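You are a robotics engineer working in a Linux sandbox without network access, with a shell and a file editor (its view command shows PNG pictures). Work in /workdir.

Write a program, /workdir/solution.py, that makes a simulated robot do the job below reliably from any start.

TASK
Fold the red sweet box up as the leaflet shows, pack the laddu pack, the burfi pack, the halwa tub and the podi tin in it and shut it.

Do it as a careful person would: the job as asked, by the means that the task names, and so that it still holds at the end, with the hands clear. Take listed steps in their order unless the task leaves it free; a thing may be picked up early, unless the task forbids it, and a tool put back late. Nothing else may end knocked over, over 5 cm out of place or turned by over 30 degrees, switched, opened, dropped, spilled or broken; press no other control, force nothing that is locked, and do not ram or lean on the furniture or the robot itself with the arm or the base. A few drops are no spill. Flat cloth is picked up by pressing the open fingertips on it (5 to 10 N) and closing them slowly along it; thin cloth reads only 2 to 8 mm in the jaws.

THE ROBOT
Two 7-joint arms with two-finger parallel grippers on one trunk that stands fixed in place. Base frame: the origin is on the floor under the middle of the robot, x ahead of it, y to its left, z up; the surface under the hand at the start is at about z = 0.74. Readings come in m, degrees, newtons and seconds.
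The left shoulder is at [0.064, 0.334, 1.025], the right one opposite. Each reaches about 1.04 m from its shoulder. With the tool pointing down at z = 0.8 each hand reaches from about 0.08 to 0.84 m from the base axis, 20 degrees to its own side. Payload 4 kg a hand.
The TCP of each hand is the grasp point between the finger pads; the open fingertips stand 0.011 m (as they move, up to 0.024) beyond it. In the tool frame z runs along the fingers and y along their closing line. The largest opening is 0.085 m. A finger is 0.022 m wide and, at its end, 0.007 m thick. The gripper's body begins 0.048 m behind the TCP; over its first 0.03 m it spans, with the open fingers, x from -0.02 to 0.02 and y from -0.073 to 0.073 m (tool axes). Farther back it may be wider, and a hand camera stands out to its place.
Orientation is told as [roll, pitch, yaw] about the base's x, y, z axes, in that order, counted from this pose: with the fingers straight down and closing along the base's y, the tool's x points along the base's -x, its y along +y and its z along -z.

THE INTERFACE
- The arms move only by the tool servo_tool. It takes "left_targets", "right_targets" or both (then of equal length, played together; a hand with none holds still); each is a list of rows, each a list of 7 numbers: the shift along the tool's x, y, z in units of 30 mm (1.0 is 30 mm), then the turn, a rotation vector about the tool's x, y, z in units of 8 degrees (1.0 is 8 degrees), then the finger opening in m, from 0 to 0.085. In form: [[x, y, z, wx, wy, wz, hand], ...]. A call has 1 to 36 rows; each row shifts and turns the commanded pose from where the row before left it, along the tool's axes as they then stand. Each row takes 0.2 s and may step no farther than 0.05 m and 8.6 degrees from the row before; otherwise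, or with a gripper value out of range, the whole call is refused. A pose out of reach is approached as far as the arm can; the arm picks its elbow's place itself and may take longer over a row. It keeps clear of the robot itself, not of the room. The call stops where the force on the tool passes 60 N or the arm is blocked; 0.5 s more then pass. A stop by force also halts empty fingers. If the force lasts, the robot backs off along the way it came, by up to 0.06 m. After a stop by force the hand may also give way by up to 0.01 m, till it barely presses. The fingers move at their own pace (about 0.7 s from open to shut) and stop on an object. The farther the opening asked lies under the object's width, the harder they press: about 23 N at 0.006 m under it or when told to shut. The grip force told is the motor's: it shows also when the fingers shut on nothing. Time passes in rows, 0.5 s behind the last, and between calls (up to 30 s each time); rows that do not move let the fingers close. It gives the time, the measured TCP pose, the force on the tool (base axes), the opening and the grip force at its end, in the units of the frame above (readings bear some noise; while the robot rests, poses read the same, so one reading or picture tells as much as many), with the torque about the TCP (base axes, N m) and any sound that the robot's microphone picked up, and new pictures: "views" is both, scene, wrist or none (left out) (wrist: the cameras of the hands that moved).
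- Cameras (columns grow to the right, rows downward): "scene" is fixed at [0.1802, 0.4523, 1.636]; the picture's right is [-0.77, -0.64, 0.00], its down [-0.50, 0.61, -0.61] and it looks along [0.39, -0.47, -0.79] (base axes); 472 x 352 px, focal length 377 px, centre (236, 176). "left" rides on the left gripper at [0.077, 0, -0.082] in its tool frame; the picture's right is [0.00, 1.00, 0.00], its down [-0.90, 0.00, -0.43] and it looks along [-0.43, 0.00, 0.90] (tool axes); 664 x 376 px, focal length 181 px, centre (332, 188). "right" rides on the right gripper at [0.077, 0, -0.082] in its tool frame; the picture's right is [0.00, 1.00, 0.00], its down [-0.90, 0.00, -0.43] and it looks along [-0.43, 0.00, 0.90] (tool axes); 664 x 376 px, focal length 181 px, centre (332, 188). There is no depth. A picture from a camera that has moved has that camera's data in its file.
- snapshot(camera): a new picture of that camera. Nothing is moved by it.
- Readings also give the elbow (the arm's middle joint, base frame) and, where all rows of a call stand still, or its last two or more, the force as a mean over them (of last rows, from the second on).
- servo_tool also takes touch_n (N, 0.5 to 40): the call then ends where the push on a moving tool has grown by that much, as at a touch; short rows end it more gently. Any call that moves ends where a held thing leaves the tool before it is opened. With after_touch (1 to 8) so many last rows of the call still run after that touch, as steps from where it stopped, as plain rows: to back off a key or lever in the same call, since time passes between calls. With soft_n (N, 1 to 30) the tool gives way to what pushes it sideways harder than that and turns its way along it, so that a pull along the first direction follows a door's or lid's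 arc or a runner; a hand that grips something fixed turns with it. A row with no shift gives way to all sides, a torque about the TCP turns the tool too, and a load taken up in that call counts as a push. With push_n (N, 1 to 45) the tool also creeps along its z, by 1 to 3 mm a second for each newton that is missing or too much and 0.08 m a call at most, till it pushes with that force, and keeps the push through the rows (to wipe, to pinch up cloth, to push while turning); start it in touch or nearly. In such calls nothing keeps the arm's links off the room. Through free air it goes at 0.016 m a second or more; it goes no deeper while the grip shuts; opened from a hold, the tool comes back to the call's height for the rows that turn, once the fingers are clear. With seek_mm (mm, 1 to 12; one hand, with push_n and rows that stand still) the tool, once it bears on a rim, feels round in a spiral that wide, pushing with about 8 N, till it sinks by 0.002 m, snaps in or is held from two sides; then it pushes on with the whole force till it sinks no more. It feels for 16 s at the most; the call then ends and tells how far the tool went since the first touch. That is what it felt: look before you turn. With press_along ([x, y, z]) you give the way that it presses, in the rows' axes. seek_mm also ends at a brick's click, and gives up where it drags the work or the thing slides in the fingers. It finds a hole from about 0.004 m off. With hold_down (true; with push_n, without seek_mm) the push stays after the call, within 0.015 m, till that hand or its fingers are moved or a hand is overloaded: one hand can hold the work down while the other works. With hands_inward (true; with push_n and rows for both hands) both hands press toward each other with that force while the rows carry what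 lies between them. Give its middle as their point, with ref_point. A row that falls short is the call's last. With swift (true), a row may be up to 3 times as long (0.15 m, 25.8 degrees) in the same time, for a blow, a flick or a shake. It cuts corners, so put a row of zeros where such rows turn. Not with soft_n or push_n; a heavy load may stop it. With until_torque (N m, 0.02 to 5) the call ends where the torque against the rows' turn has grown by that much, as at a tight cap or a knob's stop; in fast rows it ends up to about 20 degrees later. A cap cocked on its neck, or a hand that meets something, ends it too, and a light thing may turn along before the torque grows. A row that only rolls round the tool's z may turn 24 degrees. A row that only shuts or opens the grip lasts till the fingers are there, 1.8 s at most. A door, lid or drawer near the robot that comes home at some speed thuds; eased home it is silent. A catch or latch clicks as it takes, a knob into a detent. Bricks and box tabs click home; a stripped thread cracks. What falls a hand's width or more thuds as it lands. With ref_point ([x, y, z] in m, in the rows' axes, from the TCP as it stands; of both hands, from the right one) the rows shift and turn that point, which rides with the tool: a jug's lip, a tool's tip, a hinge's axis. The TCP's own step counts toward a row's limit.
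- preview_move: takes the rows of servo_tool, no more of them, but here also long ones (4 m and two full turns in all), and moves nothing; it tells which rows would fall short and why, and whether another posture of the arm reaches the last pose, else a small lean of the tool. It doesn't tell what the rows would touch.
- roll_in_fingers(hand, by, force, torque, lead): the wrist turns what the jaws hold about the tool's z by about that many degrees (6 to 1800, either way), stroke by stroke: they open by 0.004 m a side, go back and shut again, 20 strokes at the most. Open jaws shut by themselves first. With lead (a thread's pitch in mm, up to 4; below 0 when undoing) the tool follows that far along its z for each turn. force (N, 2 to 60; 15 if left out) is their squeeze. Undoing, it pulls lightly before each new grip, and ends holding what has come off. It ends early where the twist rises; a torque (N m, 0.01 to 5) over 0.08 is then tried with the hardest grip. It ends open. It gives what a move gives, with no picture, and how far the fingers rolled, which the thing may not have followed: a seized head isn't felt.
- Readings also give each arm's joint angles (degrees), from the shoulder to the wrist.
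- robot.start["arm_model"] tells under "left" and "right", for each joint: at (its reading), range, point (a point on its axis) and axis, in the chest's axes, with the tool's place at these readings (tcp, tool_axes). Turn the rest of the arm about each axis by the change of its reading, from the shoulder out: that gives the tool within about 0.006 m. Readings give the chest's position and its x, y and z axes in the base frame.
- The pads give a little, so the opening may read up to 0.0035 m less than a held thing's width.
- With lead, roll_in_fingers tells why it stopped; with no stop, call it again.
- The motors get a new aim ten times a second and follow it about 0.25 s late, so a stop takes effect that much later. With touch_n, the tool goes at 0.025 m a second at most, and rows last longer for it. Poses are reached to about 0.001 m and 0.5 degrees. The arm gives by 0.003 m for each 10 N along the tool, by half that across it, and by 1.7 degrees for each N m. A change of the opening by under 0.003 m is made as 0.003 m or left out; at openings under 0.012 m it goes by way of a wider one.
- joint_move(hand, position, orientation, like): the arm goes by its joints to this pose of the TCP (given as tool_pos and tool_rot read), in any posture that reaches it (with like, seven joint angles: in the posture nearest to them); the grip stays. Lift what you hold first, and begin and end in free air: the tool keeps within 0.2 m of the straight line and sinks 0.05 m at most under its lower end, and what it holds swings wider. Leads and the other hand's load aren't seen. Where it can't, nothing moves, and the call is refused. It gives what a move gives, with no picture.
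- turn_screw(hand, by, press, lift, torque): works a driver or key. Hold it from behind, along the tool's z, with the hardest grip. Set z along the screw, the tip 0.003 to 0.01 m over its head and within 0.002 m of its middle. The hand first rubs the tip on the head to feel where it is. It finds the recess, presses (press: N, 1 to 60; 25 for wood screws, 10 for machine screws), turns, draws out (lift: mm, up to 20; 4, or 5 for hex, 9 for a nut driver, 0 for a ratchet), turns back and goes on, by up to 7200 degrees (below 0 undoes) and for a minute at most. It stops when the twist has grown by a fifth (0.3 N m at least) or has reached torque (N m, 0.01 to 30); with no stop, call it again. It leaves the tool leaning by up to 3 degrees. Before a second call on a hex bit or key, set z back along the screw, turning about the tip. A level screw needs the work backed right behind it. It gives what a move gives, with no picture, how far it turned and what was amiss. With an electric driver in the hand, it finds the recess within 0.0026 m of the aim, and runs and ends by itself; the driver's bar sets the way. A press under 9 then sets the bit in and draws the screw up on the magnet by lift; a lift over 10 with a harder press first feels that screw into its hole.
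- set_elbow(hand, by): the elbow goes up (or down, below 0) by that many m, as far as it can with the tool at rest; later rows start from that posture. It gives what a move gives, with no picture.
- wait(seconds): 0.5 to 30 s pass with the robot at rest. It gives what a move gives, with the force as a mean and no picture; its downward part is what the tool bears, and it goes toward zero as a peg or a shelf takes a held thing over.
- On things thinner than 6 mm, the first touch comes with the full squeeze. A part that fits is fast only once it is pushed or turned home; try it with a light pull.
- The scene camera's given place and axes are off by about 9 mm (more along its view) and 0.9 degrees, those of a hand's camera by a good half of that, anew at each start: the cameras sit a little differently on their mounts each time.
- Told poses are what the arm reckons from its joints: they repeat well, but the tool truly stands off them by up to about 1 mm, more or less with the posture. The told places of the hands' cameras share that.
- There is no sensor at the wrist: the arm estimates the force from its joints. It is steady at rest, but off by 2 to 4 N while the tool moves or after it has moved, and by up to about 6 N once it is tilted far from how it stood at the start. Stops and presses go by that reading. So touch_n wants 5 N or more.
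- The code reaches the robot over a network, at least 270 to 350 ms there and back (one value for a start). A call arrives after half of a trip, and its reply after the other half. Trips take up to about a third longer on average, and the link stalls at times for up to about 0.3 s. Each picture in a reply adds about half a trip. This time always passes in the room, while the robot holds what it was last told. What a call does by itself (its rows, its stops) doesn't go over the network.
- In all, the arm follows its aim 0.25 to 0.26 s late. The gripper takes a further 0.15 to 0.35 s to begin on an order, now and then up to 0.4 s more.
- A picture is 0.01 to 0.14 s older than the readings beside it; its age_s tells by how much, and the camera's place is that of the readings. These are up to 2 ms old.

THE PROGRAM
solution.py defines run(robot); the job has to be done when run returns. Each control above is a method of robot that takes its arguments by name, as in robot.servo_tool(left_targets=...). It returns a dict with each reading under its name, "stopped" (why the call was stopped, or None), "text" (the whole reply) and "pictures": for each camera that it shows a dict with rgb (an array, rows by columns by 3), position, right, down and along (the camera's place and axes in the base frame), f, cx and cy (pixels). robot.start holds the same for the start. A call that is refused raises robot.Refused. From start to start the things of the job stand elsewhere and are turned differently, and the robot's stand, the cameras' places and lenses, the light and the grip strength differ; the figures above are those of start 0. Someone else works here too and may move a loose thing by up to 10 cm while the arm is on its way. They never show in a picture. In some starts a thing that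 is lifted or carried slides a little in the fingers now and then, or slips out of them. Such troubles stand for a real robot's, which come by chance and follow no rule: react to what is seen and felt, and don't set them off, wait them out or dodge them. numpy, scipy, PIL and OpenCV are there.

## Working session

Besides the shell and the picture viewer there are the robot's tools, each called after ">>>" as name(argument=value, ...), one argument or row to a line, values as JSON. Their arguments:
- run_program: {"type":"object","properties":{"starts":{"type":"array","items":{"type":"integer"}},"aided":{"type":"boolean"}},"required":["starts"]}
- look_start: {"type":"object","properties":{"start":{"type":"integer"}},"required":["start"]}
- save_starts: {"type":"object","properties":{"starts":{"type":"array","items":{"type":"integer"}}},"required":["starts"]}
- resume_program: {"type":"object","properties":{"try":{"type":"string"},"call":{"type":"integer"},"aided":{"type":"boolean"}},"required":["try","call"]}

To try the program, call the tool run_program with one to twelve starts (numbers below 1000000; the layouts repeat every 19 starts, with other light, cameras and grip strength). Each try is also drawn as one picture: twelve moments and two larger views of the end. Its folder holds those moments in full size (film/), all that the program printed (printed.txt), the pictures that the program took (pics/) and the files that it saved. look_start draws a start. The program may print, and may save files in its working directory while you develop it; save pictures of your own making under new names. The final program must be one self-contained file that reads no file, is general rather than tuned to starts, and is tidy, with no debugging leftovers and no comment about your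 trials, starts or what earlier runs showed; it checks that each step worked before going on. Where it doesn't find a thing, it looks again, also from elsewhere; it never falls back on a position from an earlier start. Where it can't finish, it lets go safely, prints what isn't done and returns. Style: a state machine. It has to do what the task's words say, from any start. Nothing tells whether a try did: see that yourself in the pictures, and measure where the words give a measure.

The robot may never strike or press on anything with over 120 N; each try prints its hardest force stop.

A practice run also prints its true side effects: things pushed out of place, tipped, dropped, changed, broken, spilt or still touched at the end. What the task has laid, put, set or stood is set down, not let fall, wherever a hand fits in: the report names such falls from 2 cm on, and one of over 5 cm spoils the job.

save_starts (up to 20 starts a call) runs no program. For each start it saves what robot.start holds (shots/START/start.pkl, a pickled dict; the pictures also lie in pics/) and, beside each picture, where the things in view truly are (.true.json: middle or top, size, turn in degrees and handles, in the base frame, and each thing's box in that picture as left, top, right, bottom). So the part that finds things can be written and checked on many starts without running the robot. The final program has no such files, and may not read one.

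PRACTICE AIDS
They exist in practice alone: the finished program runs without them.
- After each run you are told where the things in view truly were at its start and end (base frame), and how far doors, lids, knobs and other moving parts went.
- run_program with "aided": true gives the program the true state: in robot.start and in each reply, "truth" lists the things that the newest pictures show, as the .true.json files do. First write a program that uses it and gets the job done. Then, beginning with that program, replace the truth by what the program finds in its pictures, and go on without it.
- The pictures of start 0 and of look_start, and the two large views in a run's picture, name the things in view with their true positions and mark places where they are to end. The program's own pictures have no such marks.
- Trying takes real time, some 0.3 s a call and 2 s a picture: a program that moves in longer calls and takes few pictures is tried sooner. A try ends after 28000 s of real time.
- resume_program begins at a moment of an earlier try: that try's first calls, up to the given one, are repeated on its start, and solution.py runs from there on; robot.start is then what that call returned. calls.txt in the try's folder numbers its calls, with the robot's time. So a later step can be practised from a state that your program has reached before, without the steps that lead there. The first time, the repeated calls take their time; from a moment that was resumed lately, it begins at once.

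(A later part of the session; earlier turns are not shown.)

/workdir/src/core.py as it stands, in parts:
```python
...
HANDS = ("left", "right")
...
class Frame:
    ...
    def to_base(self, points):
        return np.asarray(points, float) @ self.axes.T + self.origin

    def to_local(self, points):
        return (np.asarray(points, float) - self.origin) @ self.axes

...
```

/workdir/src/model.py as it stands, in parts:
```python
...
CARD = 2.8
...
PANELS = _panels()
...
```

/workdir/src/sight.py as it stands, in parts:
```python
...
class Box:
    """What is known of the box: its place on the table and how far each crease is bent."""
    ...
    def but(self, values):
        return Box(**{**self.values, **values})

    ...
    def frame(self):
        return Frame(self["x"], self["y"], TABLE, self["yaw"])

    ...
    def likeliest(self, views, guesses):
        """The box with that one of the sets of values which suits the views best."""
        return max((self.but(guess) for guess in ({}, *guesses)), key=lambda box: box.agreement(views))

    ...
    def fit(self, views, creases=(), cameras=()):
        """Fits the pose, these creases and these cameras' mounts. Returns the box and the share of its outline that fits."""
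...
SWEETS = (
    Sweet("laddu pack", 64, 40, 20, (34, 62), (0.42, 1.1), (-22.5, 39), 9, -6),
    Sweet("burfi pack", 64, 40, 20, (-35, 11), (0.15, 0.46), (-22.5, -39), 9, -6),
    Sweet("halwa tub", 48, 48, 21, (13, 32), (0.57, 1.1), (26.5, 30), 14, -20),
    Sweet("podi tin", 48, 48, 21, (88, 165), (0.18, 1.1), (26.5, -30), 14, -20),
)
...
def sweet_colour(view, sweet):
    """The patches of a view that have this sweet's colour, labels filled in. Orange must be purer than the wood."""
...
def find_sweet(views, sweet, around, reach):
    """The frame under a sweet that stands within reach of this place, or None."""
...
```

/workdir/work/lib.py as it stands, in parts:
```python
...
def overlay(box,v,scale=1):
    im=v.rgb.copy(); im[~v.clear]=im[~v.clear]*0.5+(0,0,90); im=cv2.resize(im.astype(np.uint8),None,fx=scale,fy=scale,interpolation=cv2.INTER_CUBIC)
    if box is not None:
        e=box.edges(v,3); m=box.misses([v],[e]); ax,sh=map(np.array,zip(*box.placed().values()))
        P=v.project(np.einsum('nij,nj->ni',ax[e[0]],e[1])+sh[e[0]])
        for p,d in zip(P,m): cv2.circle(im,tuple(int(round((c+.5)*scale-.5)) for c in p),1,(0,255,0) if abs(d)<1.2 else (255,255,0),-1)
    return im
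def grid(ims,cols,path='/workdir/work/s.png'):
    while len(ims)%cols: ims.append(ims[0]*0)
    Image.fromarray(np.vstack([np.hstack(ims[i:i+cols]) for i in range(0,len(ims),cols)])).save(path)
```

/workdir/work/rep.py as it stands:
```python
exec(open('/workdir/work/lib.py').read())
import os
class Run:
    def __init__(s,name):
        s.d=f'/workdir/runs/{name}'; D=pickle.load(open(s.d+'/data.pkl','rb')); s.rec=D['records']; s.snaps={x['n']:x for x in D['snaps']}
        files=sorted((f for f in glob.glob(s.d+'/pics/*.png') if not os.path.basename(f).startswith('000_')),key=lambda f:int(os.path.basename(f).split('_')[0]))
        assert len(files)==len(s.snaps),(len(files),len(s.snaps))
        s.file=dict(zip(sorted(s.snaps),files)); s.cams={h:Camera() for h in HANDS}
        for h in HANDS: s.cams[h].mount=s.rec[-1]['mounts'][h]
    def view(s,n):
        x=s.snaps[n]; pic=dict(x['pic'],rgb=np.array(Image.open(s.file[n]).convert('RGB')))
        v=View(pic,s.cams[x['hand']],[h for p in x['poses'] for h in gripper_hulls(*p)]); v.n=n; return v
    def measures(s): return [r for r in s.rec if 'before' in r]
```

View /workdir/work/s.png

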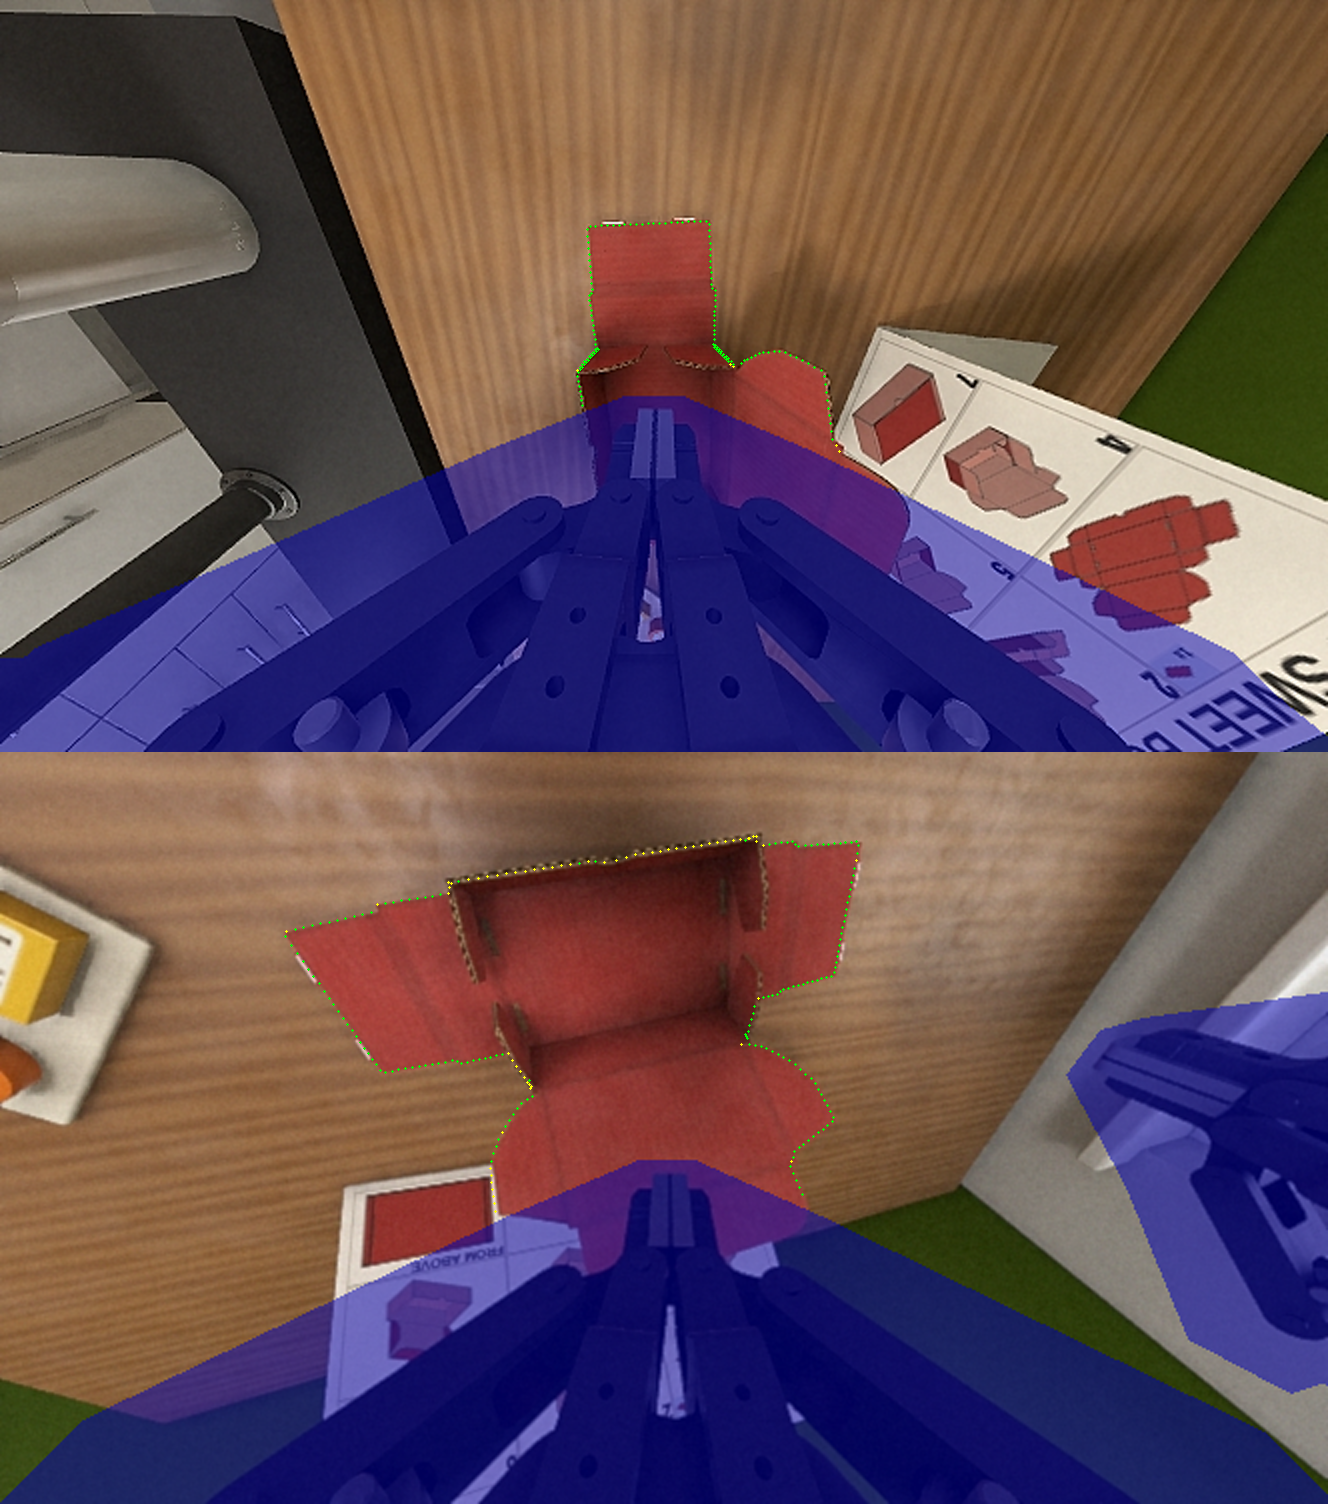

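```bash
cd /workdir; cat > /tmp/a.py <<'EOF'
exec(open('/workdir/work/rep.py').read())
ims=[]
for name in ('051_start2','051_start13','051_start6'):
    R=Run(name)
    r=R.measures()[-1]
    V=[R.view(n) for n in r['views']]; b=Box(**r['after'])
    print({k:(round(r['after'][k]),round(v)) for k,v in r['true'].items()})
    ims+=[overlay(b,v,2)[100:560,330:1000] for v in V]
grid(ims,2)
EOF
python3 /tmp/a.py; grep -n "shut" runs/051_start2/log.txt | cut -c1-170 | tail -12
```

```text
{'x': (447, 447), 'y': (91, 90), 'yaw': (0, 0), 'front': (89, 89), 'back': (90, 91), 'lid': (78, 92), 'tuck': (105, 88), 'left outer': (89, 90), 'left top': (94, 92), 'left wing': (88, 89), 'right front ear': (90, 90), 'right back ear': (90, 90), 'right outer': (89, 90), 'right top': (98, 89), 'right inner': (91, 90), 'right wing': (91, 89)}
{'x': (440, 441), 'y': (92, 92), 'yaw': (0, 0), 'front': (90, 89), 'back': (90, 91), 'lid': (85, 92), 'tuck': (89, 88), 'left outer': (89, 90), 'left top': (96, 93), 'left inner': (83, 86), 'left wing': (90, 89), 'right front ear': (90, 90), 'right back ear': (90, 90), 'right outer': (89, 90), 'right top': (96, 89), 'right inner': (87, 90), 'right wing': (90, 89)}
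{'x': (439, 438), 'y': (91, 91), 'yaw': (0, 0), 'front': (89, 89), 'back': (90, 91), 'lid': (84, 92), 'tuck': (89, 88), 'left outer': (88, 90), 'left top': (103, 92), 'left inner': (84, 87), 'left wing': (89, 89), 'right front ear': (90, 90), 'right back ear': (90, 90), 'right outer': (88, 90), 'right top': (99, 90), 'right inner': (85, 89), 'right wing': (90, 89)}
559:533 1355 l hover<alight<hold<hold_wall<shut [-25.  102.  239.9] g0.0 F [0 2 1]  
560:534 1357 l hover<alight<hold<hold_wall<shut [-24.8 102.6  75.3] g0.0 F [0 2 0]  
561:535 1359 l touch<alight<hold<hold_wall<shut [-25.4 101.9  55.9] g0.0 F [0 2 2]  touch
562:536 1361 l press<hold<hold_wall<shut [-25.5 101.   55.5] g0.0 F [-4  3 27]  
563:537 1361 snap left views<check_unmoved<hold<hold_wall<shut
564:538 1361 snap right views<check_unmoved<hold<hold_wall<shut
565:539 1364 r shut [100.2 -32.9 196.2] g60.5 F [0 1 0]  
566:540 1370 r shut [ 12.9 -32.9 136.1] g37.4 F [ 2 -2  4]  
567:541 1374 r shut [-50.8 -33.4  66. ] g36.7 F [4 1 4]  stopped in row 13 (right hand): the held thing left the tool; the commanded pose is now the measured one
568:542 1376 r shut [-52.6 -33.3  56.6] g36.4 F [1 0 4]  
569:543 1379 r press<shut [-52.6 -33.1  45.8] g37.4 F [-1 -2 15]  
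570:544 1386 r shut [-52.6 -33.1  45.6] g37.4 F [-1 -3 17]  
```

View /workdir/work/s.png

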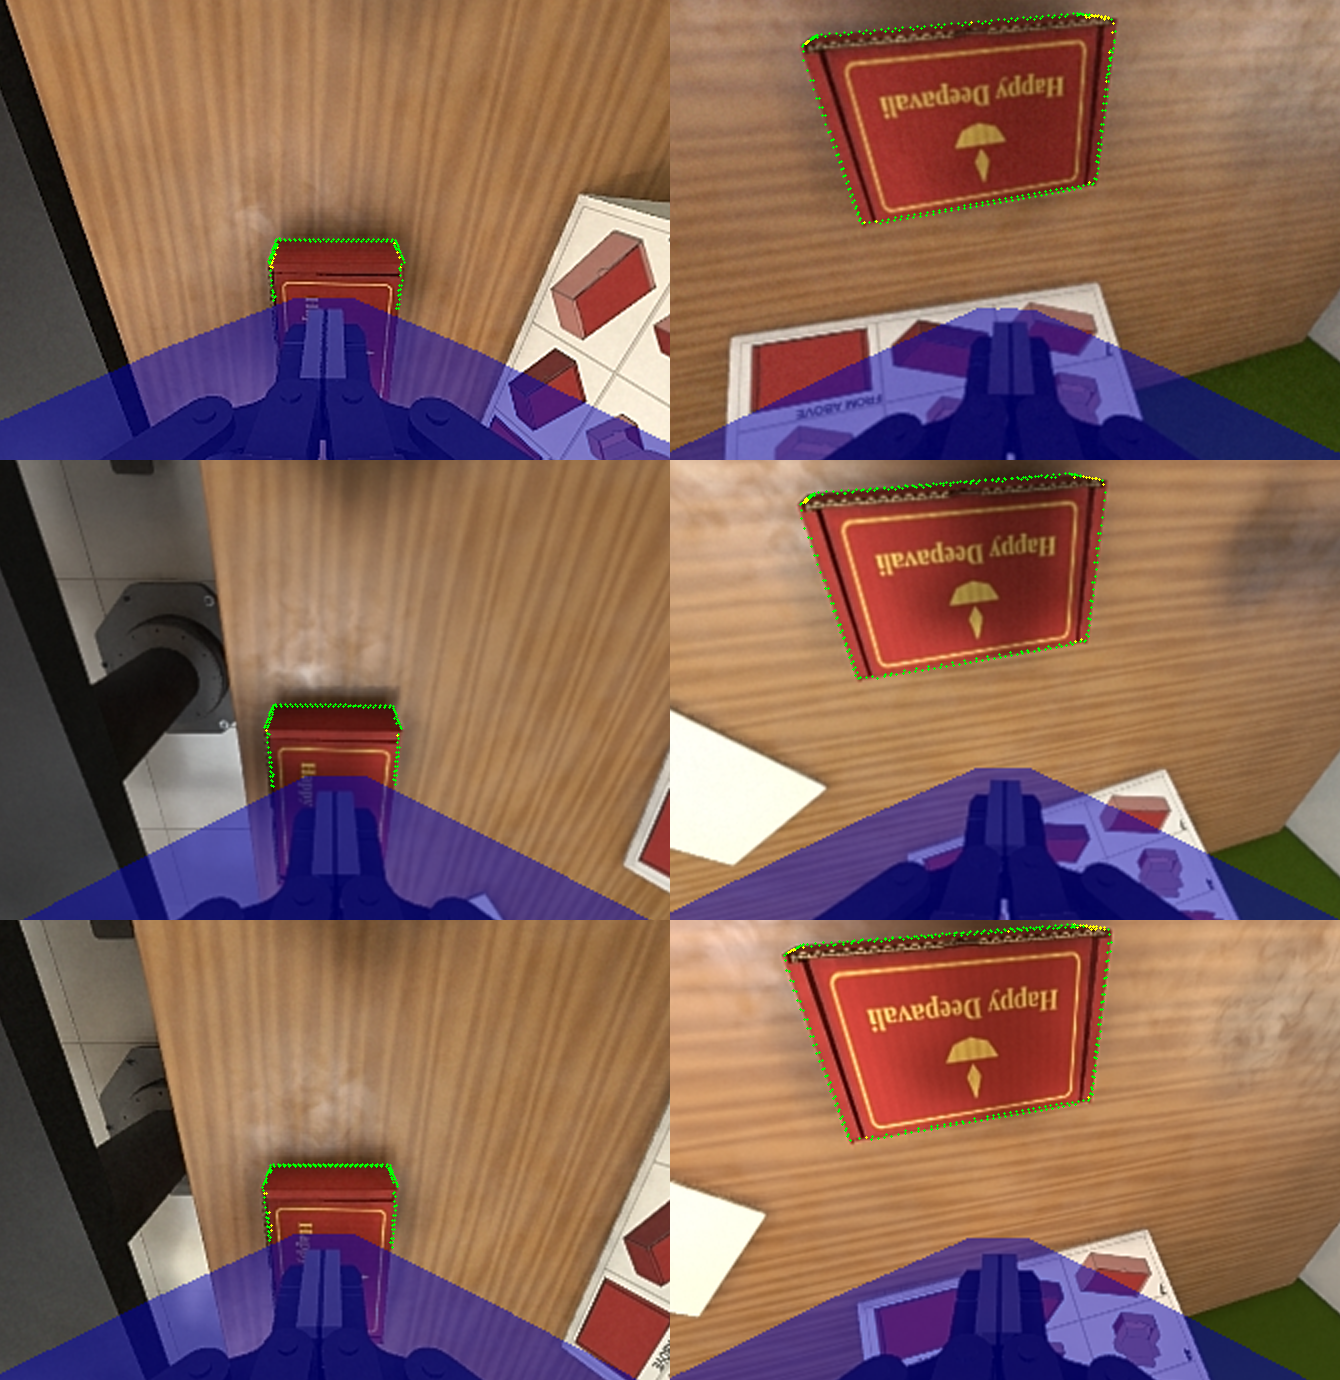

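```bash
cd /workdir; cat > /tmp/a.py <<'EOF'
exec(open('/workdir/work/rep.py').read())
ims=[]
for name,idx in (('051_start6',0),('051_start6',-1),('051_start2',-1),('051_start13',-1)):
    R=Run(name)
    r=[r for r in R.measures() if r['task'].startswith('pack')][idx]
    V=[R.view(n) for n in r['views']]; b=Box(**r['after'])
    print(name,r['task'],[None if (f:=find_sweet(V,s,b.frame.to_base(Z*CARD),70)) is None else b.frame.to_local(f.origin).round() for s in SWEETS])
    v=V[1]; im=overlay(None,v,3); m=cv2.resize(sweet_colour(v,SWEETS[2]),None,fx=3,fy=3,interpolation=cv2.INTER_NEAREST)
    im2=im.copy(); im2[m>0]=(0,255,255)
    ims+=[im[130:480,600:1250],im2[130:480,600:1250]]
grid(ims,2)
EOF
python3 /tmp/a.py; sed -n '/== pack the burfi/,/== shut/p' runs/051_start6/log.txt | cut -c1-200 | grep -v "_correct" | head -120
```

```text
051_start6 pack the laddu pack [array([-25.,  41.,   3.]), None, array([-20.,  42.,   3.]), None]
051_start6 pack the podi tin [array([-24.,  40.,   3.]), array([-22., -38.,   3.]), array([-19.,  42.,   3.]), array([ 30., -28.,   3.])]
051_start2 pack the podi tin [array([-16.,  41.,   3.]), array([-21., -38.,   3.]), array([26., 33.,  3.]), array([ 28., -30.,   3.])]
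051_start13 pack the podi tin [array([-18.,  38.,   3.]), array([-24., -39.,   3.]), array([27., 37.,  3.]), array([ 27., -27.,   3.])]
== pack the burfi pack
466 1283 r pick<pack [ 148.5 -267.9  226.3] g0.0 F [0 1 0]  
468 1286 r pick<pack [ 148.8 -265.9   64.3] g85.3 F [-1  0  1]  
470 1287 snap right views<pick<pack
471 1289 r pick<pack [ 147.1 -268.3   35.8] g85.3 F [0 0 1]  
472 1291 r pick<pack [ 146.8 -268.6   17.7] g85.3 F [-1 -1  0]  
473 1292 r grip<pick<pack [ 147.  -268.9   19.7] g63.6 F [-1 -1  0]  
474 1298 r pack [ -70.6 -194.9   48.6] g61.2 F [-1  0  0]  stopped in row 25 (right hand): the held thing left the tool; the commanded pose is now the measured one
475 1300 r withdraw<let_go [ -71.  -194.5  241. ] g61.2 F [-3  0 -1]  
476 1305 r inspect [ 18.7 -31.2 245.2] g61.2 F [ 0 -1  1]  
478 1307 snap left views<inspect
479 1307 snap right views<inspect
== pack the burfi pack
480 1315 r pick<pack [ 146.2 -269.4  226.5] g0.0 F [-1  1  1]  
482 1319 r pick<pack [ 146.4 -267.8   63.1] g84.7 F [-1  0  1]  
483 1319 snap right views<pick<pack
484 1322 r withdraw<pick<pack [ 145.9 -267.8  240.8] g84.7 F [-1  1  0]  
486 1331 r locate<pick<pack [  97.4 -267.5  252.8] g84.7 F [0 0 0]  
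488 1332 snap right views<locate<pick<pack
489 1341 r locate<pick<pack [  99.6 -268.1  239.9] g0.0 F [ 0 -1 -1]  
490 1341 snap right views<locate<pick<pack
491 1350 r locate<pick<pack [  10.5 -199.7  239.8] g0.0 F [0 0 0]  
492 1350 snap right views<locate<pick<pack
493 1359 r locate<pick<pack [  10.7 -199.7  239.5] g0.0 F [-1  1  0]  
494 1359 snap right views<locate<pick<pack
495 1367 r pick<pack [ -69.9 -192.6  226.6] g0.0 F [0 0 1]  
497 1370 r pick<pack [ -70.4 -192.4   55.3] g85.3 F [0 0 1]  
498 1370 snap right views<pick<pack
499 1371 r pick<pack [ -72.5 -192.5   28.3] g84.7 F [1 1 2]  
501 1374 r pick<pack [ -71.2 -192.9   11. ] g84.7 F [1 0 1]  
502 1376 r grip<pick<pack [ -71.1 -192.8   11.4] g63.6 F [1 0 1]  
503 1378 r pack [ -69.5 -194.4   48.5] g61.2 F [-1 -2  2]  stopped in row 6 (right hand): the held thing left the tool; the commanded pose is now the measured one
504 1381 r withdraw<let_go [ -69.5 -195.2  240.2] g61.2 F [0 0 0]  
505 1394 r inspect [ 18.6 -31.8 244.5] g61.2 F [-2 -1  1]  
507 1396 snap left views<inspect
508 1396 snap right views<inspect
== pack the burfi pack
509 1412 r pick<pack [ -70.7 -192.7  226.7] g0.0 F [1 1 0]  
511 1414 r pick<pack [ -71.3 -193.4   55.4] g85.3 F [-1 -1  1]  
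512 1414 snap right views<pick<pack
513 1416 r pick<pack [ -73.6 -193.6   28. ] g85.3 F [-1  0  1]  
514 1418 r pick<pack [ -73.4 -193.8   11.6] g85.3 F [-2 -1  1]  
515 1420 r grip<pick<pack [ -73.7 -193.3   12.1] g63.6 F [ 0 -1  0]  
516 1428 r pack [ -70.8 -195.3   49.1] g63.6 F [-2 -1  0]  
517 1434 r pack [-22.5 -39.5  39.5] g63.6 F [ 1 -1  0]  
518 1436 r pack [-23.2 -39.2  16.6] g63.6 F [ 0 -3  0]  touch
519 1437 r pack [-23.  -39.   17.8] g69.4 F [ 1 -2  1]  
520 1440 r pack [-31.7 -38.7 101.3] g69.4 F [-1  0 -1]  
521 1442 r withdraw<let_go [-32.3 -38.5 240.8] g69.4 F [0 0 0]  
523 1447 r inspect [ 17.9 -32.5 247.6] g69.4 F [ 0 -1  0]  
525 1448 snap left views<inspect
526 1448 snap right views<inspect
== pack the halwa tub
527 1453 r pick<pack [-17.2  41.3 232.1] g0.0 F [-2 -1  0]  
529 1456 r pick<pack [-19.1  42.9  59.9] g70.7 F [-2  0  1]  
530 1456 snap right views<pick<pack
531 1459 r withdraw<pick<pack [-19.1  41.8 241.3] g70.7 F [-1  0 -1]  
534 1464 r inspect [ 18.  -32.4 247.3] g70.7 F [0 0 0]  
536 1466 snap left views<inspect
537 1466 snap right views<inspect
== pack the halwa tub
539 1466 snap left views<inspect
540 1466 snap right views<inspect
== pack the halwa tub
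542 1466 snap left views<inspect
543 1466 snap right views<inspect
== pack the halwa tub
545 1466 snap left views<inspect
546 1466 snap right views<inspect
== pack the podi tin
547 1475 r pick<pack [ 212.8 -330.9  232.3] g0.0 F [-2  0 -1]  
550 1480 r pick<pack [ 210.3 -327.3   65.5] g70.7 F [-3 -2 -2]  
552 1482 snap right views<pick<pack
553 1484 r pick<pack [ 211.1 -329.7   36.8] g70.7 F [-2 -1 -1]  
554 1486 r pick<pack [ 211.4 -329.9   14.4] g70.7 F [-2 -1 -1]  
555 1488 r grip<pick<pack [ 210.8 -329.4   15.2] g47.6 F [-1 -1 -1]  
556 1496 r pack [-24.2 -81.2  77.9] g47.6 F [-1 -1 -1]  
557 1500 r pack [ 27.6 -30.6  36.2] g47.6 F [-1  0  1]  
558 1502 r pack [ 28.2 -29.8  10.3] g47.6 F [-2  0  4]  
559 1504 r pack [ 28.3 -30.4   8.8] g53.0 F [-2 -1  1]  
560 1506 r pack [-31.2 -30.1  98.6] g53.0 F [-1  0 -1]  
561 1509 r withdraw<let_go [-30.6 -29.7 240.4] g53.0 F [-2  0  1]  
563 1514 r inspect [ 19.4 -31.5 243.3] g53.0 F [-1 -1  1]  
565 1515 snap left views<inspect
566 1515 snap right views<inspect
== shut the lid
```

View /workdir/work/s.png

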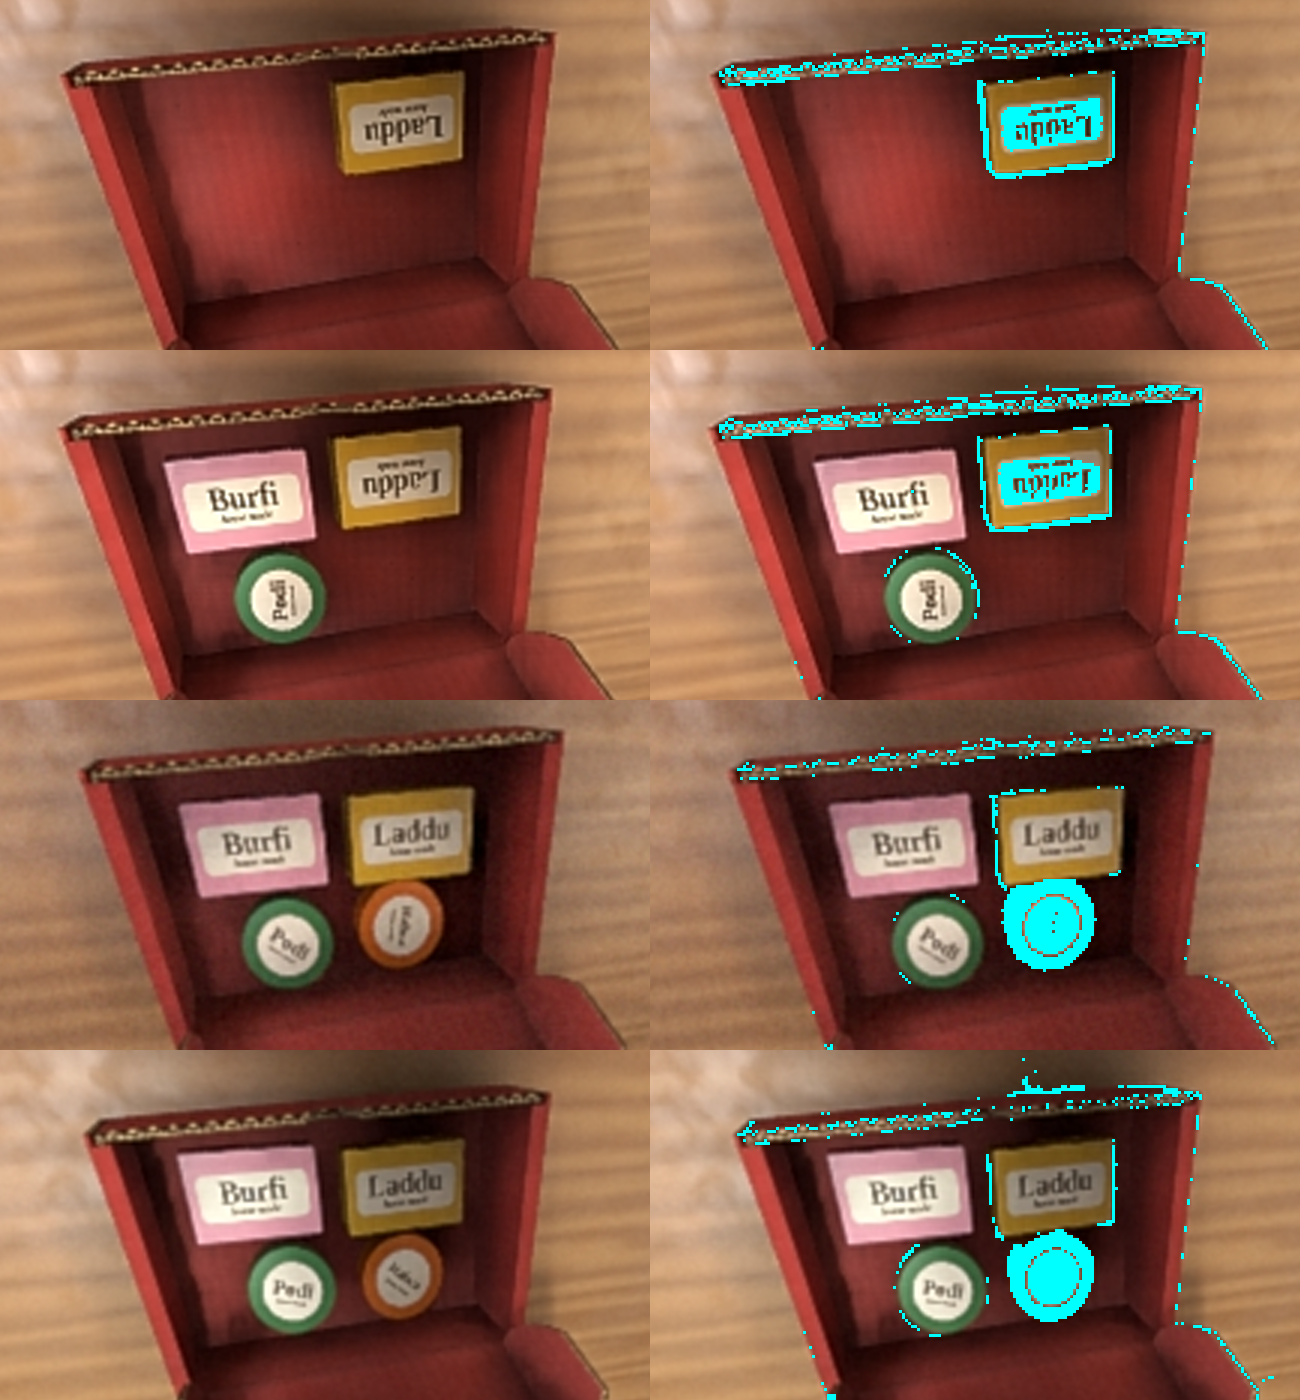

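```bash
cd /workdir; grep -n "Setback" runs/051_start6/printed.txt | cut -c1-400; grep -n -i "joint_move" runs/051_start6/calls.txt | tail -14 | cut -c1-330; sed -n '/^531 /,/^547 /p' runs/051_start6/log.txt | cut -c1-200
```

```text
31:Setback in 'pack the burfi pack': the right hand was stopped: stopped in row 25 (right hand): the held thing left the tool; the commanded pose is now the measured one.
33:Setback in 'pack the burfi pack': the right hand was stopped: stopped in row 6 (right hand): the held thing left the tool; the commanded pose is now the measured one.
38:Setback in 'pack the halwa tub': it found no way there; nothing moved.
41:Setback in 'pack the halwa tub': it found no way there; nothing moved.
44:Setback in 'pack the halwa tub': it found no way there; nothing moved.
47:Setback in 'pack the halwa tub': it found no way there; nothing moved.
490:490 1350.0 s joint_move
492:492 1359.0 s joint_move
494:494 1366.6 s joint_move
504:504 1394.5 s joint_move
508:508 1411.6 s joint_move
522:522 1447.2 s joint_move
526:526 1453.0 s joint_move
532:532 1463.9 s joint_move
542:542 1474.9 s joint_move
558:558 1513.7 s joint_move
562:562 1521.9 s joint_move
563:563 1523.8 s joint_move
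580:580 1565.5 s joint_move
581:581 1572.2 s joint_move
531 1459 r withdraw<pick<pack [-19.1  41.8 241.3] g70.7 F [-1  0 -1]  
532 1460 r _correct<withdraw<pick<pack [-19.8  42.6 239.4] g70.7 F [-1  0 -1]  
534 1464 r inspect [ 18.  -32.4 247.3] g70.7 F [0 0 0]  
535 1466 r _correct<inspect [ 19.8 -30.1 239.8] g0.0 F [0 0 0]  
536 1466 snap left views<inspect
537 1466 snap right views<inspect
== pack the halwa tub
539 1466 snap left views<inspect
540 1466 snap right views<inspect
== pack the halwa tub
542 1466 snap left views<inspect
543 1466 snap right views<inspect
== pack the halwa tub
545 1466 snap left views<inspect
546 1466 snap right views<inspect
== pack the podi tin
547 1475 r pick<pack [ 212.8 -330.9  232.3] g0.0 F [-2  0 -1]  
```

```bash
cd /workdir; sed -n '/== start the front/,/== move/p' runs/051_start2/log.txt | cut -c1-220;  sed -n '/== start the front/,/== move/p' runs/051_start13/log.txt | cut -c1-220 | tail -14; grep -A1 "start the front" runs/051_start*/printed.txt
```

```text
== start the front crease
83 179 r hover<alight<hold<start_front [-77.3  -0.2 239.8] g0.0 F [ 1  1 -1]  
84 181 r hover<alight<hold<start_front [-76.3   0.6  74.7] g0.0 F [-1  0 -2]  
85 185 r touch<alight<hold<start_front [-76.2   1.3   5.5] g0.0 F [1 0 3]  touch
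86 187 r press<hold<start_front [-75.9   2.1   3.6] g0.0 F [-3 -5 35]  
87 187 snap left views<check_unmoved<hold<start_front
88 187 snap right views<check_unmoved<hold<start_front
89 191 l take_flap<start_front [169.8  19.3 226.9] g0.0 F [1 2 0]  
90 192 l _correct<take_flap<start_front [170.4  20.2 240.3] g85.3 F [0 0 0]  
91 195 l sweep_lid<take_flap<start_front [237.2  20.5  45.7] g85.3 F [-1  1  1]  
92 198 l sweep_lid<take_flap<start_front [124.   20.6 139.6] g85.3 F [2 0 2]  
93 200 l grip<take_flap<start_front [123.3  20.6 139.2] g3.2 F [0 0 1]  
94 204 l start_front [ 38.2  20.3 272.5] g3.2 F [ 1  0 -7]  
95 210 r start_front [-73.8   1.1   4.1] g0.0 F [-3 -5 35]  
96 213 l start_front [ 89.2  19.4 224.6] g2.9 F [-1 -4  2]  
97 214 r withdraw<start_front [-74.7  -4.1  47.8] g0.0 F [ 1 -1 -1]  
98 216 r _correct<withdraw<start_front [-75.2   0.2  70. ] g0.0 F [ 2 -1 -1]  
99 219 l start_front [121.7  20.8 138.4] g85.3 F [-1  1  0]  
100 221 l withdraw<let_go [121.8  20.3 239.9] g85.3 F [ 0  0 -1]  
101 223 r withdraw<let_go [-74.5   0.2 240.1] g0.0 F [2 0 0]  
102 226 l stand_back<inspect [102.7 166.5 252.7] g85.3 F [-1 -1  0]  
103 227 l _correct<stand_back<inspect [103.7 164.6 240. ] g0.0 F [-1  0  0]  
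104 230 r inspect [ 20.  -30.  239.2] g0.0 F [ 0  0 -1]  
105 230 snap left views<inspect
106 230 snap right views<inspect
== move the box
93 266 l start_front [ 38.   19.9 272.6] g2.9 F [ 1 -1 -7]  
94 272 r start_front [-75.4  -0.6   3.8] g0.0 F [-3 -4 34]  
95 274 l start_front [ 89.4  19.3 222.9] g2.9 F [ 0 -3  1]  
96 276 r withdraw<start_front [-76.4  -5.3  45.5] g0.0 F [ 2 -1 -1]  
97 277 r _correct<withdraw<start_front [-77.   -0.8  70.3] g0.0 F [ 5  0 -3]  
98 280 l start_front [122.2  20.1 137.6] g85.3 F [1 0 0]  
99 282 l withdraw<let_go [121.4  20.1 239.9] g85.3 F [ 1 -1  2]  
100 285 r withdraw<let_go [-77.4  -1.7 239.7] g0.0 F [3 3 0]  
101 287 l stand_back<inspect [ 11.7 165.7 252.3] g85.3 F [ 1 -1  0]  
102 289 l _correct<stand_back<inspect [ 12.3 164.3 240.1] g0.0 F [0 0 0]  
103 291 r inspect [ 17.7 -31.  240. ] g0.0 F [ 2  1 -1]  
104 291 snap left views<inspect
105 291 snap right views<inspect
== move the box
runs/051_start13/printed.txt:#105 291s start the front crease: x=357 y=224 front=30 lid=33 
runs/051_start13/printed.txt-#118 340s move the box: x=440 y=243 
--
runs/051_start2/printed.txt:#106 230s start the front crease: x=232 front=30 lid=34 
runs/051_start2/printed.txt-#118 251s move the box: x=316 y=248 lid=31 
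--
runs/051_start6/printed.txt:#130 363s start the front crease: x=306 y=231 front=32 lid=31 
runs/051_start6/printed.txt-      VISION front 38/32
```

```bash
cd /workdir; for s in 2 6 13; do echo "--- $s"; grep -E "feel_edge|roll_side" runs/051_start$s/log.txt | grep -v "snap\|_correct" | cut -c1-150; done
```

```text
--- 2
66 145 l feel_edge<raise_lid [241.8  20.1  11.3] g85.3 F [0 0 1]  
67 147 l touch<feel_edge<raise_lid [242.6  19.4   4.2] g85.3 F [1 1 1]  touch
68 148 l feel_edge<raise_lid [242.2  20.3   4.7] g85.3 F [0 1 1]  
69 150 l feel_edge<raise_lid [235.   21.1   5.6] g85.3 F [1 2 0]  touch
265 675 r roll_side<fold_side [  -0.6 -230.5  240.5] g0.0 F [ 1 -1  0]  
266 677 r feel_edge<roll_side<fold_side [   1.1 -227.9    7.7] g0.0 F [ 0 -1  0]  
267 679 r touch<feel_edge<roll_side<fold_side [   0.6 -227.8    0. ] g0.0 F [ 0  0 -1]  touch
268 680 r feel_edge<roll_side<fold_side [   0.9 -228.2    0.5] g0.0 F [ 0 -1 -1]  
269 681 r feel_edge<roll_side<fold_side [   0.2 -217.2    2.2] g0.0 F [-1 -2  2]  touch
270 685 r roll_side<fold_side [   0.2 -192.    42.2] g0.0 F [ 1 -2  0]  
271 690 r roll_side<fold_side [   0.1 -192.1   41.9] g0.0 F [ 1 -2  0]  
272 692 r roll_side<fold_side [   0.  -214.    34.5] g0.0 F [ 1 -1  0]  
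273 693 r roll_side<fold_side [   0.1 -230.1    0.5] g0.0 F [1 0 0]  
275 701 r roll_side<fold_side [ 10.9 -70.   80.1] g0.0 F [ 2 -2 -1]  
293 755 r roll_side<fold_side [  -0.6 -229.8  240.4] g0.0 F [ 0  0 -1]  
294 757 r feel_edge<roll_side<fold_side [   0.6 -229.5    7.5] g0.0 F [0 0 1]  
296 760 r touch<feel_edge<roll_side<fold_side [   0.2 -227.1    0.3] g0.0 F [1 0 0]  touch
297 761 r feel_edge<roll_side<fold_side [   0.8 -228.4    0.2] g0.0 F [1 0 0]  
298 763 r feel_edge<roll_side<fold_side [  -0.  -218.6    0.2] g0.0 F [ 2 -1 -1]  touch
299 767 r roll_side<fold_side [   0.4 -196.5   44.1] g0.0 F [ 1 -7  1]  
300 771 r roll_side<fold_side [   0.4 -196.2   44.4] g0.0 F [ 1 -7  2]  
301 773 r roll_side<fold_side [   0.3 -212.    36.4] g0.0 F [ 2  0 -1]  
302 774 r roll_side<fold_side [   0.  -229.8    3. ] g0.0 F [ 2 -1  0]  
303 781 r roll_side<fold_side [ 11.1 -70.5  79.8] g0.0 F [ 1 -3  2]  
306 786 r roll_side<fold_side [ 30.2 -86.4  56.6] g55.1 F [ 0 -1  3]  
359 912 l roll_side<fold_side [ -1.1 229.7 240.2] g0.0 F [0 1 0]  
360 914 l feel_edge<roll_side<fold_side [  0.2 228.7   7.7] g0.0 F [0 2 1]  
361 915 l touch<feel_edge<roll_side<fold_side [  0.6 229.1   0.1] g0.0 F [0 2 3]  touch
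362 916 l feel_edge<roll_side<fold_side [ -0.1 227.9   0.7] g0.0 F [0 2 1]  
363 918 l feel_edge<roll_side<fold_side [  0.1 217.4   0.8] g0.0 F [-1  3  0]  touch
364 922 l roll_side<fold_side [ -0.  195.4  44.1] g0.0 F [-2  7  3]  
365 927 r roll_side<fold_side [ -5.6 -45.    5.1] g0.0 F [-6 -4 30]  
366 928 l roll_side<fold_side [ -0.2 213.   35.3] g0.0 F [0 0 2]  
367 931 l roll_side<fold_side [  0.7 229.6   2.5] g0.0 F [1 2 1]  
368 937 l roll_side<fold_side [10.5 69.9 80.3] g0.0 F [-1  3  2]  
371 942 l roll_side<fold_side [28.7 86.7 56.5] g55.4 F [-1  1  4]  
--- 6
86 275 l feel_edge<raise_lid [242.7  18.9  12.1] g85.3 F [ 2 -1  0]  
87 277 l touch<feel_edge<raise_lid [243.   18.6   3.6] g85.7 F [0 0 1]  touch
88 278 l feel_edge<raise_lid [241.7  19.2   4.2] g85.3 F [ 3 -1  1]  
89 279 l feel_edge<raise_lid [234.1  20.2   4. ] g85.3 F [ 4 -1 -1]  touch
281 797 r roll_side<fold_side [   0.2 -230.5  239.8] g0.0 F [-2  0 -2]  
282 799 r feel_edge<roll_side<fold_side [  -0.9 -227.8    7.2] g0.0 F [-1 -1  0]  
283 801 r touch<feel_edge<roll_side<fold_side [  -1.1 -228.3    0. ] g0.0 F [-1 -1 -1]  touch
284 802 r feel_edge<roll_side<fold_side [   0.8 -227.9    0.4] g0.0 F [-2 -1 -1]  
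285 804 r feel_edge<roll_side<fold_side [  -0.3 -218.1    0.6] g0.0 F [-2 -3 -2]  touch
286 808 r roll_side<fold_side [   0.4 -195.7   44.2] g0.0 F [-4 -7  4]  
287 812 r roll_side<fold_side [   0.6 -195.2   44.4] g0.0 F [-4 -7  4]  
288 814 r roll_side<fold_side [   0.3 -212.7   35.3] g0.0 F [-2  1 -1]  
289 816 r roll_side<fold_side [  -0.  -230.2    2.2] g0.0 F [-2  0  0]  
290 822 r roll_side<fold_side [ 11.7 -69.7  78.9] g0.0 F [-1 -1  0]  
293 828 r roll_side<fold_side [ 30.9 -87.3  55.7] g55.8 F [-2  0  1]  
343 952 l roll_side<fold_side [ -0.8 229.5 240.4] g0.0 F [0 0 0]  
344 954 l feel_edge<roll_side<fold_side [  0.1 229.3   7.6] g0.0 F [ 0  0 -1]  
346 957 l touch<feel_edge<roll_side<fold_side [ -0.1 228.1   0.1] g0.0 F [ 0 -1 -1]  touch
347 958 l feel_edge<roll_side<fold_side [  0.8 227.6  -0.1] g0.0 F [-1 -1 -1]  
348 960 l feel_edge<roll_side<fold_side [  0.3 218.7   0.5] g0.0 F [0 0 1]  touch
349 964 l roll_side<fold_side [  0.3 196.5  44.1] g0.0 F [0 5 3]  
350 968 r roll_side<fold_side [ -6.7 -45.9   5. ] g0.0 F [-8 -5 30]  
351 970 l roll_side<fold_side [ -0.9 212.3  35.3] g0.0 F [ 0 -1 -1]  
352 971 l roll_side<fold_side [  0.  229.1   2.8] g0.0 F [ 1 -1 -1]  
353 979 l roll_side<fold_side [11.4 70.2 79.9] g0.0 F [0 0 1]  
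356 984 l roll_side<fold_side [30.4 87.6 56.1] g55.8 F [ 1 -2  1]  
--- 13
66 208 l feel_edge<raise_lid [242.8  20.1  11.4] g85.3 F [ 1 -1  0]  
67 210 l touch<feel_edge<raise_lid [243.2  20.4   3.7] g85.3 F [ 2 -1  1]  touch
68 211 l feel_edge<raise_lid [241.8  20.5   3.7] g85.3 F [ 3 -1  1]  
69 212 l feel_edge<raise_lid [236.1  19.9   3.7] g85.3 F [4 0 2]  touch
267 793 r roll_side<fold_side [  -0.4 -230.5  240. ] g0.0 F [ 1 -1  0]  
268 795 r feel_edge<roll_side<fold_side [   0.1 -227.8    7.8] g0.0 F [1 0 0]  
269 797 r touch<feel_edge<roll_side<fold_side [  -0.1 -227.4    0. ] g0.0 F [ 1  1 -1]  touch
270 798 r feel_edge<roll_side<fold_side [  -0.  -228.4    0.4] g0.0 F [ 2 -1 -1]  
271 800 r feel_edge<roll_side<fold_side [   0.2 -218.8    0.2] g0.0 F [ 2 -3 -2]  touch
272 804 r roll_side<fold_side [   0.1 -196.6   43.7] g0.0 F [ 1 -7  4]  
273 808 r roll_side<fold_side [   0.3 -196.3   44. ] g0.0 F [ 1 -6  4]  
274 810 r roll_side<fold_side [  -0.6 -212.4   35.8] g0.0 F [ 2  0 -1]  
275 812 r roll_side<fold_side [  -0.6 -229.5    3.6] g0.0 F [ 4  0 -2]  
276 819 r roll_side<fold_side [ 11.4 -69.9  80.1] g0.0 F [1 0 0]  
279 824 r roll_side<fold_side [ 30.9 -86.   56.6] g55.7 F [4 1 1]  
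327 946 l roll_side<fold_side [ -0.1 229.5 239.7] g0.0 F [1 0 0]  
328 948 l feel_edge<roll_side<fold_side [ -0.8 228.3   8.2] g0.0 F [ 2 -1  1]  
329 949 l touch<feel_edge<roll_side<fold_side [ -0.5 228.1  -0.1] g0.0 F [1 0 1]  touch
330 950 l feel_edge<roll_side<fold_side [  0.3 227.9  -0.1] g0.0 F [1 0 2]  
331 952 l feel_edge<roll_side<fold_side [ -0.1 218.2  -0.1] g0.0 F [1 1 0]  touch
332 956 l roll_side<fold_side [ -0.  195.4  44.6] g0.0 F [1 6 4]  
333 961 r roll_side<fold_side [ -7.2 -44.5   4.9] g0.0 F [-4 -3 29]  
334 962 l roll_side<fold_side [ -0.6 212.6  35.9] g0.0 F [2 0 1]  
335 964 l roll_side<fold_side [ -0.5 229.7   2.8] g0.0 F [2 0 1]  
336 970 l roll_side<fold_side [ 9.3 69.7 81.7] g0.0 F [3 1 2]  
339 976 l roll_side<fold_side [28.  86.7 58.1] g54.8 F [ 1 -1  1]  
```

```bash
cd /workdir; cat > /tmp/a.py <<'EOF'
exec(open('/workdir/work/rep.py').read())
def short(n): return "".join(w[0] for w in n.split()).upper() if " " in n else n
for name in ('051_start2','051_start13','051_start6'):
    R=Run(name); rec=R.rec; out={k:[] for k in ('old','pose','frozen')}
    for i,r in enumerate(rec):
        if 'before' not in r or 'x' not in r['true']: continue
        insp='state' in rec[i+1]
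        V=[R.view(n) for n in r['views']]; b=Box(**r['before']); t=Box(**{**r['before'],**r['true']})
        if insp: b=b.likeliest(V,r['guesses'])
        before=Box(**r['before'])
        cre=[n for n in PANELS if (b[n]>0 or b['back']>0 and n in('lid','tuck')) and 'ear' not in n]
        L=[h for h in HANDS if before[h+' outer']>78]
        fr={f'{h} {p}':a for h in L for p,a in (('outer',90),('top',92),('inner',88))}
        if len(L)==2: fr.update(front=89,back=90)
        res={'old':Box(**r['after']),'pose':b.but(fr).fit(V,[] if not insp else [c for c in cre if c not in fr])[0],'frozen':b.but(fr).fit(V,[c for c in cre if c not in fr])[0]}
        for k,f in res.items():
            e=[f[a]-t[a] for a in Box.POSE]; out[k].append((insp,*e))
        f=res['frozen']; bad={short(k):(round(f[k]),round(v)) for k,v in r['true'].items() if k in cre and abs(f[k]-v)>3.5 and k not in fr and 'top' not in k}
        if insp and bad: print('   ',r['task'][:20],bad)
    for k,v in out.items():
        v=np.array(v)
        for m,l in ((1,'insp'),(0,'chk')): w=v[v[:,0]==m][:,1:]; print(name,k,l,'mean',w.mean(0),'sd',w.std(0),'max',np.abs(w).max(0))
EOF
python3 /tmp/a.py
```

```text
    start the front crea {'front': (13, 30), 'back': (26, 0), 'lid': (68, 34)}
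    move the box {'tuck': (-1, -5)}
    fold the right wing  {'tuck': (-10, -5)}
    pack the laddu pack {'lid': (-8, -15), 'LW': (97, 88), 'RW': (94, 89)}
    pack the burfi pack {'tuck': (64, 68)}
    pack the podi tin {'lid': (-10, -15), 'LW': (95, 88), 'RW': (93, 89)}
    shut the lid {'lid': (77, 92), 'tuck': (105, 88)}
051_start2 old insp mean [ 0.2  1.2 -0.2] sd [1.2 0.4 0.3] max [6.  2.  0.6]
051_start2 old chk mean [-0.   0.9 -0.2] sd [1.  0.7 0.3] max [4.  1.9 0.8]
051_start2 pose insp mean [ 4.6  1.3 -0.1] sd [21.5  0.5  0.7] max [111.7   2.9   3.1]
051_start2 pose chk mean [ 0.2  0.8 -0.1] sd [1.2 0.8 0.4] max [4.  1.9 0.8]
051_start2 frozen insp mean [ 4.6  1.3 -0.1] sd [21.5  0.5  0.7] max [111.7   2.9   3.1]
051_start2 frozen chk mean [ 0.1  0.8 -0.2] sd [1.2 0.7 0.3] max [4.  1.9 0.8]
    start the front crea {'front': (12, 30), 'back': (17, 0), 'lid': (61, 33)}
    roll the right wall  {'front': (82, 91)}
    fold the tuck flap {'tuck': (115, 66)}
051_start13 old insp mean [-1.1  1.1 -0.2] sd [0.4 0.5 0.3] max [1.9 2.  0.5]
051_start13 old chk mean [-1.1  0.9 -0.2] sd [0.6 1.1 0.3] max [1.9 2.5 0.8]
051_start13 pose insp mean [ 2.8  1.3 -0.2] sd [18.6  1.9  0.3] max [94.   9.9  1. ]
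051_start13 pose chk mean [-0.8  0.7 -0.1] sd [1.  1.2 0.4] max [2.2 2.4 0.7]
051_start13 frozen insp mean [ 2.8  1.3 -0.2] sd [18.6  1.9  0.3] max [94.   9.9  1. ]
051_start13 frozen chk mean [-0.9  0.7 -0.2] sd [0.9 1.2 0.3] max [1.9 2.5 0.8]
    start the front crea {'front': (12, 32), 'back': (20, 0), 'lid': (69, 31)}
    move the box {'tuck': (-1, -5)}
    pack the burfi pack {'tuck': (60, 68)}
    pack the burfi pack {'tuck': (63, 68)}
051_start6 old insp mean [1.2 0.5 0.3] sd [0.3 0.4 0.2] max [2.1 1.3 0.7]
051_start6 old chk mean [0.5 0.3 0.3] sd [0.6 1.2 0.3] max [1.5 2.2 0.7]
051_start6 pose insp mean [5.3 0.7 0.3] sd [21.8  2.   0.2] max [122.7  11.4   0.7]
051_start6 pose chk mean [0.8 0.1 0.5] sd [0.9 1.3 0.4] max [3.  2.2 1.3]
051_start6 frozen insp mean [5.3 0.7 0.3] sd [21.8  2.   0.2] max [122.7  11.4   0.7]
051_start6 frozen chk mean [0.7 0.1 0.4] sd [0.8 1.3 0.3] max [2.4 2.  0.9]
```

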